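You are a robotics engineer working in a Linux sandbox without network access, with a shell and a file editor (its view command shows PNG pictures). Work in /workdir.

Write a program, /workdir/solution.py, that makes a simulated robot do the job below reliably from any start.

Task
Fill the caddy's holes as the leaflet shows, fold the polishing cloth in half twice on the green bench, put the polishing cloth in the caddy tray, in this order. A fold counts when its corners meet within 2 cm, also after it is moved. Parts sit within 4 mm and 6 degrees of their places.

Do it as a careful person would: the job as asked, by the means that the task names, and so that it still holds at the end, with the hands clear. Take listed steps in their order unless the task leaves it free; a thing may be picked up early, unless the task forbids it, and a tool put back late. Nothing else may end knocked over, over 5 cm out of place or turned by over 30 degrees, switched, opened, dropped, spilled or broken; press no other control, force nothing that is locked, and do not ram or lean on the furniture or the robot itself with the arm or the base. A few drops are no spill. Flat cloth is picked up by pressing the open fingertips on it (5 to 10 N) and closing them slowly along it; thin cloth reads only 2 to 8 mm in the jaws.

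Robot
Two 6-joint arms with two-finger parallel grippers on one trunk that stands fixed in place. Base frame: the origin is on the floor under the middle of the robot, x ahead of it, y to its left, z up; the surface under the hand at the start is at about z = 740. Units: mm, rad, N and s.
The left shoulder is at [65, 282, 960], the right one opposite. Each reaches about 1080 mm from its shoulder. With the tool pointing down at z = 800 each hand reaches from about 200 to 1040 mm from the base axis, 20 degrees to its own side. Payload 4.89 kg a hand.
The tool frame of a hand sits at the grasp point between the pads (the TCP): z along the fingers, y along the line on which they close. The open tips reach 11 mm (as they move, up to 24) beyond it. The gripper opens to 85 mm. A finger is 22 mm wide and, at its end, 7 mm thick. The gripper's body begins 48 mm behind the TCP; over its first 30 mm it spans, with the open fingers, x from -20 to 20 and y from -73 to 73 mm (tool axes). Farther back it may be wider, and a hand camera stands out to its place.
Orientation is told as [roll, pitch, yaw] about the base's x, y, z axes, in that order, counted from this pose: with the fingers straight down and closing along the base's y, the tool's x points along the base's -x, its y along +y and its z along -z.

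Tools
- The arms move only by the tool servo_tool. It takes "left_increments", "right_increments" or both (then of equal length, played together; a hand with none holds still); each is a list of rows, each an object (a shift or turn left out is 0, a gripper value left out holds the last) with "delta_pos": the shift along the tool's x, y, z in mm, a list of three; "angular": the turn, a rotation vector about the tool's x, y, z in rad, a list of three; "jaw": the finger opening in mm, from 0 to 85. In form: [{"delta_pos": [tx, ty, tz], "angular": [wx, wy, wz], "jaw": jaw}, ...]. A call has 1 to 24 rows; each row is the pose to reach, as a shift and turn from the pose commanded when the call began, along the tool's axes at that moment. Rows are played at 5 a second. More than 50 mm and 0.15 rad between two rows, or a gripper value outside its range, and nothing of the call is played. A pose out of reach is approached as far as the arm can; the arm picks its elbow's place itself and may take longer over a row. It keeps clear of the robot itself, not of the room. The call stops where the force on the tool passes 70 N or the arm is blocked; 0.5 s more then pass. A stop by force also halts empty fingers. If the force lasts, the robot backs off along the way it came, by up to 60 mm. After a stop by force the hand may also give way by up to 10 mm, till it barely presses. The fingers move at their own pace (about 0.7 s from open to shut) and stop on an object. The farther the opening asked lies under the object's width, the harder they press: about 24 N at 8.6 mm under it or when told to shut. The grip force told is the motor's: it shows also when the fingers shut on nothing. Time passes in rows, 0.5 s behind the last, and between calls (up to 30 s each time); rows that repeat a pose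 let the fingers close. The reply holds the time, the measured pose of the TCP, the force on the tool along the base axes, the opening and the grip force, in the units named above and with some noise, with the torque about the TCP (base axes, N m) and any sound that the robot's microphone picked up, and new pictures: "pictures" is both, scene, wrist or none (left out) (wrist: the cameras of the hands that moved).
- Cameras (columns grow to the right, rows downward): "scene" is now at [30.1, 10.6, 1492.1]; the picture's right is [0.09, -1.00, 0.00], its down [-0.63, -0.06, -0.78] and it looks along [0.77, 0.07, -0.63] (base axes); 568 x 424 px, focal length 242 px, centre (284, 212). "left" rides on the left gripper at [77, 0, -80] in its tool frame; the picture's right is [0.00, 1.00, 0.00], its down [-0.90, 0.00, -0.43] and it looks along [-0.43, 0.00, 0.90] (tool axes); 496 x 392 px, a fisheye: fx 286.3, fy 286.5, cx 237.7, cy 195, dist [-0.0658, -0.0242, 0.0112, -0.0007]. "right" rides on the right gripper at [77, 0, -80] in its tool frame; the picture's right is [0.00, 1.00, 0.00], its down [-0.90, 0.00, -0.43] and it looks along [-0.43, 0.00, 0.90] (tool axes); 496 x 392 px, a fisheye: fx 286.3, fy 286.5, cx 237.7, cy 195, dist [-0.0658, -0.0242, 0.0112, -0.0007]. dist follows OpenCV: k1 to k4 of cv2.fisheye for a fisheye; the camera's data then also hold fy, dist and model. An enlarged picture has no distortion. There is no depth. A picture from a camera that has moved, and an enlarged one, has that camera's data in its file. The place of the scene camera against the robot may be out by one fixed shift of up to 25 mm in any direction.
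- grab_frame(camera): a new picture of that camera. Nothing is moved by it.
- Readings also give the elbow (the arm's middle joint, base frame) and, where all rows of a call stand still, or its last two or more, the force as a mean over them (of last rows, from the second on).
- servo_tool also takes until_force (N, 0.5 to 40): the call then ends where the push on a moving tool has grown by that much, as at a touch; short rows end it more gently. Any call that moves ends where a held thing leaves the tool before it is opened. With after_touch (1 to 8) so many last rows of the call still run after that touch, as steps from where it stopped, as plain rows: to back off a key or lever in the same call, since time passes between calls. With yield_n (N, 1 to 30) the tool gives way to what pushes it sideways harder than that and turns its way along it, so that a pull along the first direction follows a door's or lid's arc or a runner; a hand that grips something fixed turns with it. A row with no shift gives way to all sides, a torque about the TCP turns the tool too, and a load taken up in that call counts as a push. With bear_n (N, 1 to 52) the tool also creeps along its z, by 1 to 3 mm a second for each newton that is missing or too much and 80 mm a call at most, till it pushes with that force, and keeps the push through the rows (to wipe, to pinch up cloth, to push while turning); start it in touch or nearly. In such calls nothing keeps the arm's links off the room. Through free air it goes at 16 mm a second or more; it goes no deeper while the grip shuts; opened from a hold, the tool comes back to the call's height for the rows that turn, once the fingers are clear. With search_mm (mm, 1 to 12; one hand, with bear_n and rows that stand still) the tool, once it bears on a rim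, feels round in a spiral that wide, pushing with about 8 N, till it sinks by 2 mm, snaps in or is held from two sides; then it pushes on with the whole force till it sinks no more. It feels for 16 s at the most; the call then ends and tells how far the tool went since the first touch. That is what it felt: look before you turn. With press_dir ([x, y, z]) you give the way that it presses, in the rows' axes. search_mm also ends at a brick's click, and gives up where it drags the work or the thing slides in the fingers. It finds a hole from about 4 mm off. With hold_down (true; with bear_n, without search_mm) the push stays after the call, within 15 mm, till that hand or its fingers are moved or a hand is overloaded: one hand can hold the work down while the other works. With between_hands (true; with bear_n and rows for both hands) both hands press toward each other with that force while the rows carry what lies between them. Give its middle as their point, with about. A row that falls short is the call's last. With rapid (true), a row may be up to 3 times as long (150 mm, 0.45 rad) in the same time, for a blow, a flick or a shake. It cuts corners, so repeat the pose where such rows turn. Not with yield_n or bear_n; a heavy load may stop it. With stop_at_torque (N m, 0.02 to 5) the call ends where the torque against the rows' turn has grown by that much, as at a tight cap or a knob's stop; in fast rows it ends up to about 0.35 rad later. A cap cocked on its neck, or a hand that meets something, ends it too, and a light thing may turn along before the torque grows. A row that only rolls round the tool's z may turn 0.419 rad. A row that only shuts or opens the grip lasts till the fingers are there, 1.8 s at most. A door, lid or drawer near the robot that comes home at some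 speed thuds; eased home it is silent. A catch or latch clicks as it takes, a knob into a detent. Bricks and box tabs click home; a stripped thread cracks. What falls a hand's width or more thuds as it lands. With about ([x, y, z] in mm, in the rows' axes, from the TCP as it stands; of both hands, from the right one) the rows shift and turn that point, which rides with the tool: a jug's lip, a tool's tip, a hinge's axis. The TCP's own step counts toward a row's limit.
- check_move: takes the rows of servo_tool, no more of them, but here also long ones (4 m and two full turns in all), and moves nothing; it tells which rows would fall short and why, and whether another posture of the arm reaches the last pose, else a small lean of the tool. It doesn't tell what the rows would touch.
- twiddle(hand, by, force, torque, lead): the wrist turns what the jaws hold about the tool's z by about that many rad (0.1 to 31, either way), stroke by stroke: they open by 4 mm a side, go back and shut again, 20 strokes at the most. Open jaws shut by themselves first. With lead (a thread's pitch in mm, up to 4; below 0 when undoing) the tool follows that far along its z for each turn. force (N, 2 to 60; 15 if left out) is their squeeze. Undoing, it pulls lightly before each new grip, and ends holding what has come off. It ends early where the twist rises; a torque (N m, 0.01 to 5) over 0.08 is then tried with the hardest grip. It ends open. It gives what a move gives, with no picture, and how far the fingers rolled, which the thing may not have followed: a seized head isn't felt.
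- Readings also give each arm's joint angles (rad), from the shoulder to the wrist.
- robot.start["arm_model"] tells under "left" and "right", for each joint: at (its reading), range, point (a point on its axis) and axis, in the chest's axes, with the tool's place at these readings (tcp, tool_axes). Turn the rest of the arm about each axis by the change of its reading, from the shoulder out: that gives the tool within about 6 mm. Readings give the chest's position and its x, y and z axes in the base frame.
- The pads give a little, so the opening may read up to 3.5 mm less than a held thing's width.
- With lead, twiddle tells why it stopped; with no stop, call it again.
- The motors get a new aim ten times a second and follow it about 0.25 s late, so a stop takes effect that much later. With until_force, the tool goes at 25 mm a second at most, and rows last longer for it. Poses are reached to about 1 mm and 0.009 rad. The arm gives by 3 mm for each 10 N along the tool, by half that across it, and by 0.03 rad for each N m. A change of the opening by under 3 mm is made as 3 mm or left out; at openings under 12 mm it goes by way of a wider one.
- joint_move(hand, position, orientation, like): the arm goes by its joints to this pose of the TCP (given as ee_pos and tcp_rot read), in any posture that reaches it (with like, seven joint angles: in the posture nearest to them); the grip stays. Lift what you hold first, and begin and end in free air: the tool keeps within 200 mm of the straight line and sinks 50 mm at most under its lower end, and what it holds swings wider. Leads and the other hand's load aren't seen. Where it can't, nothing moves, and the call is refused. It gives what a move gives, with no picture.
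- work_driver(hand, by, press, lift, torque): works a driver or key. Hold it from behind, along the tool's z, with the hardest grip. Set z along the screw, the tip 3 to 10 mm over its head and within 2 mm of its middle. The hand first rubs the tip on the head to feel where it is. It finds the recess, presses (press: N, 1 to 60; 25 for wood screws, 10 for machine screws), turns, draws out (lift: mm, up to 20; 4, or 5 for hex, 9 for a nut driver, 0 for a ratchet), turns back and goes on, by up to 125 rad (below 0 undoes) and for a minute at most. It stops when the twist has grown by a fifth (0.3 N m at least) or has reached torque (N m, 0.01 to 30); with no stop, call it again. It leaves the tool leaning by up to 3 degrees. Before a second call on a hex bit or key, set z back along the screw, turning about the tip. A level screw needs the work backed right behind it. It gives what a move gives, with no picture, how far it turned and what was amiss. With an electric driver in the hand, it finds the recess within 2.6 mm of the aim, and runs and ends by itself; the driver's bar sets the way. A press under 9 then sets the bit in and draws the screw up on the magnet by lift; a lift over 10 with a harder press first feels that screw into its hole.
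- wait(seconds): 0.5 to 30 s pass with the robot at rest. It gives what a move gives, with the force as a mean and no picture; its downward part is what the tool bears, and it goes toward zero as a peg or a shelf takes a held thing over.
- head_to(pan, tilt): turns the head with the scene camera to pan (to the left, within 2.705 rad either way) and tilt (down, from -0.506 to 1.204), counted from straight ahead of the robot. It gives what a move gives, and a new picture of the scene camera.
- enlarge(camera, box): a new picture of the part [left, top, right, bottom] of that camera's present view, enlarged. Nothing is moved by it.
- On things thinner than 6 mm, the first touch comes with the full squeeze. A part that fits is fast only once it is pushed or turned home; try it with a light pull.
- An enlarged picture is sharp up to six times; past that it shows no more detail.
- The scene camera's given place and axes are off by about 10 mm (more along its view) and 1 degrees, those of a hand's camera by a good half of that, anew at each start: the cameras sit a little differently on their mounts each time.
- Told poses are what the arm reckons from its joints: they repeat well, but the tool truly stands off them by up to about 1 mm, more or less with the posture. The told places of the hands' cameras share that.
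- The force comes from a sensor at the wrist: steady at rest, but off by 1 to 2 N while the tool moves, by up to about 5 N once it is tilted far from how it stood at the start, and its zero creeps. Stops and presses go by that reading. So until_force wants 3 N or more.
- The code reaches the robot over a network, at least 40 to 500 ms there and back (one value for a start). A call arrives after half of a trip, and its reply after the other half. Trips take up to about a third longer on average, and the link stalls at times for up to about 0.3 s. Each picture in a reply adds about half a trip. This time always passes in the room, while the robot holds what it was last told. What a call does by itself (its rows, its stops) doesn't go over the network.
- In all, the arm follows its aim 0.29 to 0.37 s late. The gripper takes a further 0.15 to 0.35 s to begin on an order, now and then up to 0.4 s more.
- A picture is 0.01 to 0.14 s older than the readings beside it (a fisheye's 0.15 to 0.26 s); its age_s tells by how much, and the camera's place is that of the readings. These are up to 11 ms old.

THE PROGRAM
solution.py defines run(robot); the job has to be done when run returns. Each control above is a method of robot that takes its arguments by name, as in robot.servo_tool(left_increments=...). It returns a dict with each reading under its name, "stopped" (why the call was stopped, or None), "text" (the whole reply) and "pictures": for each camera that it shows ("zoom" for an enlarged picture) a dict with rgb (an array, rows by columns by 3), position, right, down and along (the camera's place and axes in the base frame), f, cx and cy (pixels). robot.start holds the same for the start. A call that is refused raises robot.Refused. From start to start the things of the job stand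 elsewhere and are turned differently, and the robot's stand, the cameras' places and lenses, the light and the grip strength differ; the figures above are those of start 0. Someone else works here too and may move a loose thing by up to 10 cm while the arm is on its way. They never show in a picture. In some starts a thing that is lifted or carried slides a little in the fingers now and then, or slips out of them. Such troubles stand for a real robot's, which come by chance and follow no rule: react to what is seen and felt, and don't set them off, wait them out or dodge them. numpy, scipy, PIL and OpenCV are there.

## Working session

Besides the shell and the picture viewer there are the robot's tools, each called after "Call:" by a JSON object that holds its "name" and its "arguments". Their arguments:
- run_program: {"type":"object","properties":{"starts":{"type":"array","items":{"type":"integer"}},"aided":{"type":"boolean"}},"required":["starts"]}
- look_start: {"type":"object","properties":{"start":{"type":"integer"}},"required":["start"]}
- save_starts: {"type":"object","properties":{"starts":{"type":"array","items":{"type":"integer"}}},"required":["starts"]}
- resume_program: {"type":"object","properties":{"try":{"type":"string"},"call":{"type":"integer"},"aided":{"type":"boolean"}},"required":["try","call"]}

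Start 0 reads:
time_s: 0.0
left_ee_pos: [668.4, 308.5, 1047.4]
left_tcp_rot: [0.002, -0.002, 0.0]
left_wrist_force: [0.0, 0.0, 0.0]
left_moment: [0.0, 0.0, 0.0]
left_grip_width: 85.1
left_gripper_force: 0.1
left_joint angles: [-0.037, 0.284, 0.0, 1.489, 1.775, 1.573, -0.037]
left_elbow: [178.9, 416.9, 1367.9]
right_ee_pos: [541.9, -142.8, 1037.2]
right_tcp_rot: [0.0, 0.0, 0.0]
right_wrist_force: [0.0, 0.0, 0.0]
right_moment: [0.0, 0.0, 0.0]
right_grip_width: 85.1
right_gripper_force: 0.0
right_joint angles: [0.278, 0.143, 0.0, 1.689, 1.833, 1.571, 0.278]
right_elbow: [116.1, -397.0, 1381.0]
chest position: [0.0, 0.1, 960.1]
chest axes: [[1.0, 0.0, 0.0], [0.0, 1.0, 0.0], [0.0, 0.0, 1.0]]
head pan, tilt: [0.091, 0.684]
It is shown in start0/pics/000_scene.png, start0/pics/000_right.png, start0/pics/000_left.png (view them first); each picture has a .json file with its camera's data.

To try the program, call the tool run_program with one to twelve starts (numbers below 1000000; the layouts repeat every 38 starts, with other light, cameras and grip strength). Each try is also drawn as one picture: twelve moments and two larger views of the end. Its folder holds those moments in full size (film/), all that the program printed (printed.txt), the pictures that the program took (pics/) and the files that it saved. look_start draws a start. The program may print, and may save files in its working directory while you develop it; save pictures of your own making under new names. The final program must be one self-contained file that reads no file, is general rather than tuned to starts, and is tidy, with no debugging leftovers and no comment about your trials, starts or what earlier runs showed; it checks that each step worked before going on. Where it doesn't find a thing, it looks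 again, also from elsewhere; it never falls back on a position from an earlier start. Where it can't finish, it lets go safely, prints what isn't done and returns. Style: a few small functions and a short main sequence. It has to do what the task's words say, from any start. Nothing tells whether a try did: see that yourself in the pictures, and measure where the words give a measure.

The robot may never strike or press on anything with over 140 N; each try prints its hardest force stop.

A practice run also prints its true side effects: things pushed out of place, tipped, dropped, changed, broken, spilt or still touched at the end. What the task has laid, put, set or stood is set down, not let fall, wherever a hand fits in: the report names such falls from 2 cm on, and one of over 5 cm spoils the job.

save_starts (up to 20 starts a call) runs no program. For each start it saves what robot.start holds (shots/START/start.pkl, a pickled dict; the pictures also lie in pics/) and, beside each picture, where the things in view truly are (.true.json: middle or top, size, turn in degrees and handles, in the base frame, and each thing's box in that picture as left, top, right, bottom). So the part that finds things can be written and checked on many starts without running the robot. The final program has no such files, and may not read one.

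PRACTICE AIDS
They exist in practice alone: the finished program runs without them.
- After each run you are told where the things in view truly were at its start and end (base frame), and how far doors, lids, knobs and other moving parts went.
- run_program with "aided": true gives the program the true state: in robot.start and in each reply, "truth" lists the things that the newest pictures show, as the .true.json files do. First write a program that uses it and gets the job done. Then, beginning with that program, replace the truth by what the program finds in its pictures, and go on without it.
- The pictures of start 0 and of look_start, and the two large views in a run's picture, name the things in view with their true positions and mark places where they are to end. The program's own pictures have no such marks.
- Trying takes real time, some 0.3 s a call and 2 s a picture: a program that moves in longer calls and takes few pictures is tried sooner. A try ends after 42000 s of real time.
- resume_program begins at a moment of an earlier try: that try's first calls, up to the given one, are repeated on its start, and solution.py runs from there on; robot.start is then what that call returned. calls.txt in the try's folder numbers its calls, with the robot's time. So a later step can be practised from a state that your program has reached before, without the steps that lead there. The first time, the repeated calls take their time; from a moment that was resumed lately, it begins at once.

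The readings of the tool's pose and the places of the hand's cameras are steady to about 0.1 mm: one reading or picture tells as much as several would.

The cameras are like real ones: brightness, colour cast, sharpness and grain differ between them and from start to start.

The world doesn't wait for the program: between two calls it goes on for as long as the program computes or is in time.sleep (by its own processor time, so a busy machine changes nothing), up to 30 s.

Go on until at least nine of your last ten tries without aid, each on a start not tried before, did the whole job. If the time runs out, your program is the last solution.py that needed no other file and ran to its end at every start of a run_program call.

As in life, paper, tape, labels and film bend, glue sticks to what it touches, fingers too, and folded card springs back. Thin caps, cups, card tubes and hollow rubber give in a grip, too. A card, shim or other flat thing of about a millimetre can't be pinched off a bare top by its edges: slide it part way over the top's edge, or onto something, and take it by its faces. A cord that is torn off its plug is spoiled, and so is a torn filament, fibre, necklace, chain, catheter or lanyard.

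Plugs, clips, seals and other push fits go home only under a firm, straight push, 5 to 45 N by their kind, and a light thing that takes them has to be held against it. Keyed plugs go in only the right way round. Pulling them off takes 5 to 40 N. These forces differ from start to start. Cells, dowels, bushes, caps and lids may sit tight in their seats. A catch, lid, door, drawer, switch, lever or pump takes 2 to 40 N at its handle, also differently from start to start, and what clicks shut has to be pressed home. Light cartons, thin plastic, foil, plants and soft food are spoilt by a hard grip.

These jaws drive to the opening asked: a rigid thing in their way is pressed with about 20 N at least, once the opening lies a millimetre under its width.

```bash
cd /workdir; ls -laR . | head -50; cat start0/pics/*.json; nproc; free -g; python3 -c "import cv2, scipy, numpy; print(cv2.__version__, scipy.__version__, numpy.__version__)"
```

```text
.:
total 16
drwxr-xr-x  4 agent agent 4096 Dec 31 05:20 .
drwxr-xr-x 22 root  root  4096 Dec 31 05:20 ..
drwxr-xr-x  2 agent agent 4096 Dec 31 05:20 pics
drwxr-xr-x  3 agent agent 4096 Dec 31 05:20 start0

./pics:
total 8
drwxr-xr-x 2 agent agent 4096 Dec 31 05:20 .
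drwxr-xr-x 4 agent agent 4096 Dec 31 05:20 ..

./start0:
total 12
drwxr-xr-x 3 agent agent 4096 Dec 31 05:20 .
drwxr-xr-x 4 agent agent 4096 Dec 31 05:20 ..
drwxr-xr-x 2 agent agent 4096 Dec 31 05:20 pics

./start0/pics:
total 864
drwxr-xr-x 2 agent agent   4096 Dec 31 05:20 .
drwxr-xr-x 3 agent agent   4096 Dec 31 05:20 ..
-rw-r--r-- 1 agent agent    269 Jan  1  1970 000_left.json
-rw-r--r-- 1 agent agent 284496 Jan  1  1970 000_left.png
-rw-r--r-- 1 agent agent    274 Jan  1  1970 000_right.json
-rw-r--r-- 1 agent agent 262749 Jan  1  1970 000_right.png
-rw-r--r-- 1 agent agent    192 Jan  1  1970 000_scene.json
-rw-r--r-- 1 agent agent 308512 Jan  1  1970 000_scene.png
{"position": [590.7, 308.5, 1127.9], "right": [-0.0002, 1.0, 0.0003], "down": [0.9027, -0.0, 0.4304], "along": [0.4304, 0.0003, -0.9027], "f": 286.3, "cx": 237.7, "cy": 195.0, "fy": 286.5, "dist": [-0.0658, -0.0242, 0.0112, -0.0007], "model": "fisheye", "age_s": 0.224}{"position": [464.4, -143.5, 1117.4], "right": [0.0004, 1.0, -0.0002], "down": [0.9031, -0.0002, 0.4295], "along": [0.4295, -0.0004, -0.9031], "f": 286.3, "cx": 237.7, "cy": 195.0, "fy": 286.5, "dist": [-0.0658, -0.0242, 0.0112, -0.0007], "model": "fisheye", "age_s": 0.167}{"position": [30.1, 10.6, 1492.1], "right": [0.0907, -0.9959, 0.0], "down": [-0.6294, -0.0573, -0.775], "along": [0.7718, 0.0703, -0.632], "f": 242.0, "cx": 284.0, "cy": 212.0, "age_s": 0.038}2
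               total        used        free      shared  buff/cache   available
Mem:               3           0           3           0           0           3
Swap:              0           0           0
4.12.0 1.16.1 2.3.5
```

View /workdir/start0/pics/000_scene.png

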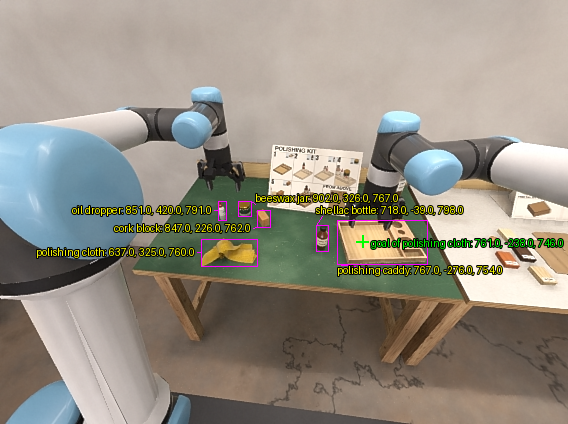

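View /workdir/start0/pics/000_right.png

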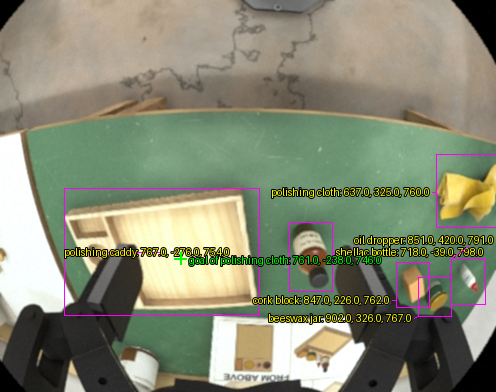

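View /workdir/start0/pics/000_left.png

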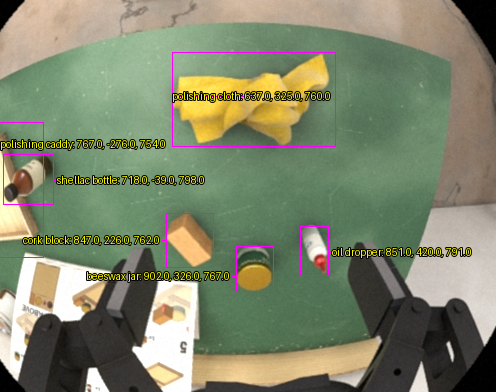

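Call:
{"name": "save_starts", "arguments": {"starts": [0,1,2,3,4,5,6,7,8,9,10,11,12,13,14,15,16,17,18,19]}}

```text
shots/0: start.pkl, pics/000_scene.true.json, pics/000_right.true.json, pics/000_left.true.json
shots/1: start.pkl, pics/000_scene.true.json, pics/000_right.true.json, pics/000_left.true.json
shots/2: start.pkl, pics/000_scene.true.json, pics/000_right.true.json, pics/000_left.true.json
shots/3: start.pkl, pics/000_scene.true.json, pics/000_right.true.json, pics/000_left.true.json
shots/4: start.pkl, pics/000_scene.true.json, pics/000_right.true.json, pics/000_left.true.json
shots/5: start.pkl, pics/000_scene.true.json, pics/000_right.true.json, pics/000_left.true.json
shots/6: start.pkl, pics/000_scene.true.json, pics/000_right.true.json, pics/000_left.true.json
shots/7: start.pkl, pics/000_scene.true.json, pics/000_right.true.json, pics/000_left.true.json
shots/8: start.pkl, pics/000_scene.true.json, pics/000_right.true.json, pics/000_left.true.json
shots/9: start.pkl, pics/000_scene.true.json, pics/000_right.true.json, pics/000_left.true.json
shots/10: start.pkl, pics/000_scene.true.json, pics/000_right.true.json, pics/000_left.true.json
shots/11: start.pkl, pics/000_scene.true.json, pics/000_right.true.json, pics/000_left.true.json
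shots/12: start.pkl, pics/000_scene.true.json, pics/000_right.true.json, pics/000_left.true.json
shots/13: start.pkl, pics/000_scene.true.json, pics/000_right.true.json, pics/000_left.true.json
shots/14: start.pkl, pics/000_scene.true.json, pics/000_right.true.json, pics/000_left.true.json
shots/15: start.pkl, pics/000_scene.true.json, pics/000_right.true.json, pics/000_left.true.json
shots/16: start.pkl, pics/000_scene.true.json, pics/000_right.true.json, pics/000_left.true.json
shots/17: start.pkl, pics/000_scene.true.json, pics/000_right.true.json, pics/000_left.true.json
shots/18: start.pkl, pics/000_scene.true.json, pics/000_right.true.json, pics/000_left.true.json
shots/19: start.pkl, pics/000_scene.true.json, pics/000_right.true.json, pics/000_left.true.json
```

Call:
{"name": "look_start", "arguments": {"start": 1}}

```text
time_s: 0.0
left_ee_pos: [731.7, 329.4, 985.2]
left_tcp_rot: [0.0, 0.0, 0.0]
left_wrist_force: [0.0, 0.0, 0.0]
left_moment: [0.0, 0.0, 0.0]
left_grip_width: 85.1
left_gripper_force: 0.0
left_joint angles: [-0.065, 0.461, 0.0, 1.403, 1.864, 1.571, -0.065]
left_elbow: [249.0, 424.9, 1341.2]
right_ee_pos: [636.6, -234.9, 1043.5]
right_tcp_rot: [0.0, 0.0, 0.0]
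right_wrist_force: [0.0, 0.0, 0.0]
right_moment: [0.0, 0.0, 0.0]
right_grip_width: 85.1
right_gripper_force: 0.1
right_joint angles: [0.087, 0.257, 0.0, 1.534, 1.791, 1.571, 0.087]
right_elbow: [167.1, -403.9, 1371.0]
chest position: [-0.1, 0.1, 960.0]
chest axes: [[1.0, 0.0, 0.0], [0.0, 1.0, 0.0], [0.0, 0.0, 1.0]]
head pan, tilt: [0.009, 0.799]
pictures: runs/002_start1/pics/000_scene.png, runs/002_start1/pics/000_right.png, runs/002_start1/pics/000_left.png
```

Call:
{"name": "save_starts", "arguments": {"starts": [20,21,22,23,24,25,26,27,28,29,30,31,32,33,34,35,36,37]}}

```text
shots/20: start.pkl, pics/000_scene.true.json, pics/000_right.true.json, pics/000_left.true.json
shots/21: start.pkl, pics/000_scene.true.json, pics/000_right.true.json, pics/000_left.true.json
shots/22: start.pkl, pics/000_scene.true.json, pics/000_right.true.json, pics/000_left.true.json
shots/23: start.pkl, pics/000_scene.true.json, pics/000_right.true.json, pics/000_left.true.json
shots/24: start.pkl, pics/000_scene.true.json, pics/000_right.true.json, pics/000_left.true.json
shots/25: start.pkl, pics/000_scene.true.json, pics/000_right.true.json, pics/000_left.true.json
shots/26: start.pkl, pics/000_scene.true.json, pics/000_right.true.json, pics/000_left.true.json
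shots/27: start.pkl, pics/000_scene.true.json, pics/000_right.true.json, pics/000_left.true.json
shots/28: start.pkl, pics/000_scene.true.json, pics/000_right.true.json, pics/000_left.true.json
shots/29: start.pkl, pics/000_scene.true.json, pics/000_right.true.json, pics/000_left.true.json
shots/30: start.pkl, pics/000_scene.true.json, pics/000_right.true.json, pics/000_left.true.json
shots/31: start.pkl, pics/000_scene.true.json, pics/000_right.true.json, pics/000_left.true.json
shots/32: start.pkl, pics/000_scene.true.json, pics/000_right.true.json, pics/000_left.true.json
shots/33: start.pkl, pics/000_scene.true.json, pics/000_right.true.json, pics/000_left.true.json
shots/34: start.pkl, pics/000_scene.true.json, pics/000_right.true.json, pics/000_left.true.json
shots/35: start.pkl, pics/000_scene.true.json, pics/000_right.true.json, pics/000_left.true.json
shots/36: start.pkl, pics/000_scene.true.json, pics/000_right.true.json, pics/000_left.true.json
shots/37: start.pkl, pics/000_scene.true.json, pics/000_right.true.json, pics/000_left.true.json
```

```bash
cd /workdir; ls shots/0 shots/0/pics; cat shots/0/pics/000_scene.true.json; echo; python3 -c "
import pickle
d=pickle.load(open('shots/0/start.pkl','rb'))
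for k,v in d.items():
    if k=='pictures':
        for c,p in v.items(): print(c,{a:(b if a!='rgb' else b.shape) for a,b in p.items()})
    else: print(k,repr(v))
"; pip list 2>/dev/null
```

```text
shots/0:
pics
start.pkl

shots/0/pics:
000_left.json
000_left.png
000_left.true.json
000_right.json
000_right.png
000_right.true.json
000_scene.json
000_scene.png
000_scene.true.json
{"time_s": 0.0, "things": [{"name": "polishing caddy", "centre": [767.0, -276.0, 754.0], "size": [220.0, 303.0, 28.0], "yaw": -172.0, "tilt": 0, "foot_top_z": [740.0, 768.0], "box": [337, 220, 427, 264]}, {"name": "shellac bottle", "centre": [718.0, -39.0, 798.0], "size": [44.0, 44.0, 116.0], "yaw": -84.0, "tilt": 0, "foot_top_z": [740.0, 856.0], "box": [316, 225, 328, 251]}, {"name": "oil dropper", "centre": [851.0, 420.0, 791.0], "size": [28.0, 28.0, 102.0], "yaw": -8.0, "tilt": 0, "foot_top_z": [740.0, 842.0], "box": [218, 201, 226, 220]}, {"name": "beeswax jar", "centre": [902.0, 326.0, 767.0], "size": [56.0, 56.0, 54.0], "yaw": -168.0, "tilt": 0, "foot_top_z": [740.0, 794.0], "box": [238, 201, 251, 216]}, {"name": "cork block", "centre": [847.0, 226.0, 762.0], "size": [36.0, 70.0, 45.0], "yaw": -57.0, "tilt": 0, "foot_top_z": [740.0, 785.0], "box": [257, 210, 270, 227]}, {"name": "polishing cloth", "centre": [637.0, 325.0, 760.0], "corners": [[568.0, 421.0, 741.0], [602.0, 227.0, 741.0], [697.0, 249.0, 746.0], [689.0, 371.0, 769.0]], "top_z": 813.0, "own_corners": [[568.0, 421.0, 741.0], [669.0, 353.0, 741.0], [614.0, 224.0, 741.0], [697.0, 249.0, 746.0]], "lies_open": 0.18, "box": [201, 239, 257, 266]}, {"name": "green bench", "top": [878.0, 80.0, 740.0], "size": [1180.0, 682.0], "yaw": -90.0}, {"name": "caddy tray", "top": [761.0, -238.0, 746.0], "size": [202.0, 207.0], "yaw": -172.0}]}
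stopped None
text 'time_s: 0.0\nleft_ee_pos: [668.4, 308.5, 1047.4]\nleft_tcp_rot: [0.002, -0.002, 0.0]\nleft_wrist_force: [0.0, 0.0, 0.0]\nleft_moment: [0.0, 0.0, 0.0]\nleft_grip_width: 85.1\nleft_gripper_force: 0.1\nleft_joint angles: [-0.037, 0.284, 0.0, 1.489, 1.775, 1.573, -0.037]\nleft_elbow: [178.9, 416.9, 1367.9]\nright_ee_pos: [541.9, -142.8, 1037.2]\nright_tcp_rot: [0.0, 0.0, 0.0]\nright_wrist_force: [0.0, 0.0, 0.0]\nright_moment: [0.0, 0.0, 0.0]\nright_grip_width: 85.1\nright_gripper_force: 0.0\nright_joint angles: [0.278, 0.143, 0.0, 1.689, 1.833, 1.571, 0.278]\nright_elbow: [116.1, -397.0, 1381.0]\nchest position: [0.0, 0.1, 960.1]\nchest axes: [[1.0, 0.0, 0.0], [0.0, 1.0, 0.0], [0.0, 0.0, 1.0]]\nhead pan, tilt: [0.091, 0.684]'
time_s 0.0
left_ee_pos [668.4, 308.5, 1047.4]
left_tcp_rot [0.002, -0.002, 0.0]
left_wrist_force [0.0, 0.0, 0.0]
left_moment [0.0, 0.0, 0.0]
left_grip_width 85.1
left_gripper_force 0.1
left_joint angles [-0.037, 0.284, 0.0, 1.489, 1.775, 1.573, -0.037]
left_elbow [178.9, 416.9, 1367.9]
right_ee_pos [541.9, -142.8, 1037.2]
right_tcp_rot [0.0, 0.0, 0.0]
right_wrist_force [0.0, 0.0, 0.0]
right_moment [0.0, 0.0, 0.0]
right_grip_width 85.1
right_gripper_force 0.0
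right_joint angles [0.278, 0.143, 0.0, 1.689, 1.833, 1.571, 0.278]
right_elbow [116.1, -397.0, 1381.0]
chest position [0.0, 0.1, 960.1]
chest axes [[1.0, 0.0, 0.0], [0.0, 1.0, 0.0], [0.0, 0.0, 1.0]]
head pan, tilt [0.091, 0.684]
scene {'position': array([  30.1,   10.6, 1492.1]), 'right': array([ 0.0907, -0.9959,  0.    ]), 'down': array([-0.6294, -0.0573, -0.775 ]), 'along': array([ 0.7718,  0.0703, -0.632 ]), 'f': 242.0, 'cx': 284.0, 'cy': 212.0, 'age_s': 0.038, 'rgb': (424, 568, 3)}
right {'position': array([ 464.4, -143.5, 1117.4]), 'right': array([ 4.e-04,  1.e+00, -2.e-04]), 'down': array([ 9.031e-01, -2.000e-04,  4.295e-01]), 'along': array([ 4.295e-01, -4.000e-04, -9.031e-01]), 'f': 286.3, 'cx': 237.7, 'cy': 195.0, 'fy': 286.5, 'dist': array([-0.0658, -0.0242,  0.0112, -0.0007]), 'model': 'fisheye', 'age_s': 0.167, 'rgb': (392, 496, 3)}
left {'position': array([ 590.7,  308.5, 1127.9]), 'right': array([-2.e-04,  1.e+00,  3.e-04]), 'down': array([ 0.9027, -0.    ,  0.4304]), 'along': array([ 4.304e-01,  3.000e-04, -9.027e-01]), 'f': 286.3, 'cx': 237.7, 'cy': 195.0, 'fy': 286.5, 'dist': array([-0.0658, -0.0242,  0.0112, -0.0007]), 'model': 'fisheye', 'age_s': 0.224, 'rgb': (392, 496, 3)}
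arm_model {'left': {'at': [-0.03665, 0.28466, 0.0, 1.48824, 1.77448, 1.57167, -0.03613], 'range': [[-2.96706, 2.96706], [-1.65806, 1.95477], [0.0, 0.0], [0.03491, 2.86234], [-1.15192, 4.76475], [-2.96706, 2.96706], [-3.05433, 3.05433]], 'point': [[60.0, 420.0, 0.0], [65.1, 282.1, 0.0], [65.1, 282.1, 0.0], [179.5, 417.4, 407.9], [563.3, 431.5, 329.3], [567.9, 304.6, 329.3], [668.0, 308.3, 229.4]], 'axis': [[0.0, 0.0, -1.0], [-0.0367, 0.9993, 0.0], [0.0, 0.0, 0.0], [-0.0367, 0.9993, 0.0], [0.0367, -0.9993, 0.0], [0.9993, 0.0367, 0.0017], [-0.0017, -0.001, 1.0]], 'slides': [False, False, False, False, False, False, False], 'tcp': [668.3, 308.5, 87.4], 'tool_axes': [[-1.0, -0.0005, -0.0017], [-0.0005, 1.0, 0.001], [0.0017, 0.001, -1.0]]}, 'right': {'at': [0.27803, 0.14329, 0.0, 1.68913, 1.83312, 1.57062, 0.27786], 'range': [[-2.96706, 2.96706], [-1.65806, 1.95477], [0.0, 0.0], [0.03491, 2.86234], [-1.15192, 4.76475], [-2.96706, 2.96706], [-3.05433, 3.05433]], 'point': [[60.0, -420.0, 0.0], [22.1, -287.3, 0.0], [22.1, -287.3, 0.0], [116.4, -396.6, 420.6], [480.5, -292.7, 319.3], [445.7, -170.6, 319.3], [541.9, -143.1, 219.4]], 'axis': [[0.0, 0.0, 1.0], [-0.2745, 0.9616, 0.0], [0.0, 0.0, 0.0], [-0.2745, 0.9616, 0.0], [0.2745, -0.9616, 0.0], [-0.9616, -0.2745, -0.0008], [0.0007, 0.0004, -1.0]], 'slides': [False, False, False, False, False, False, False], 'tcp': [542.0, -143.0, 77.3], 'tool_axes': [[-1.0, -0.0002, -0.0007], [-0.0002, 1.0, 0.0004], [0.0007, 0.0004, -1.0]]}}
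```

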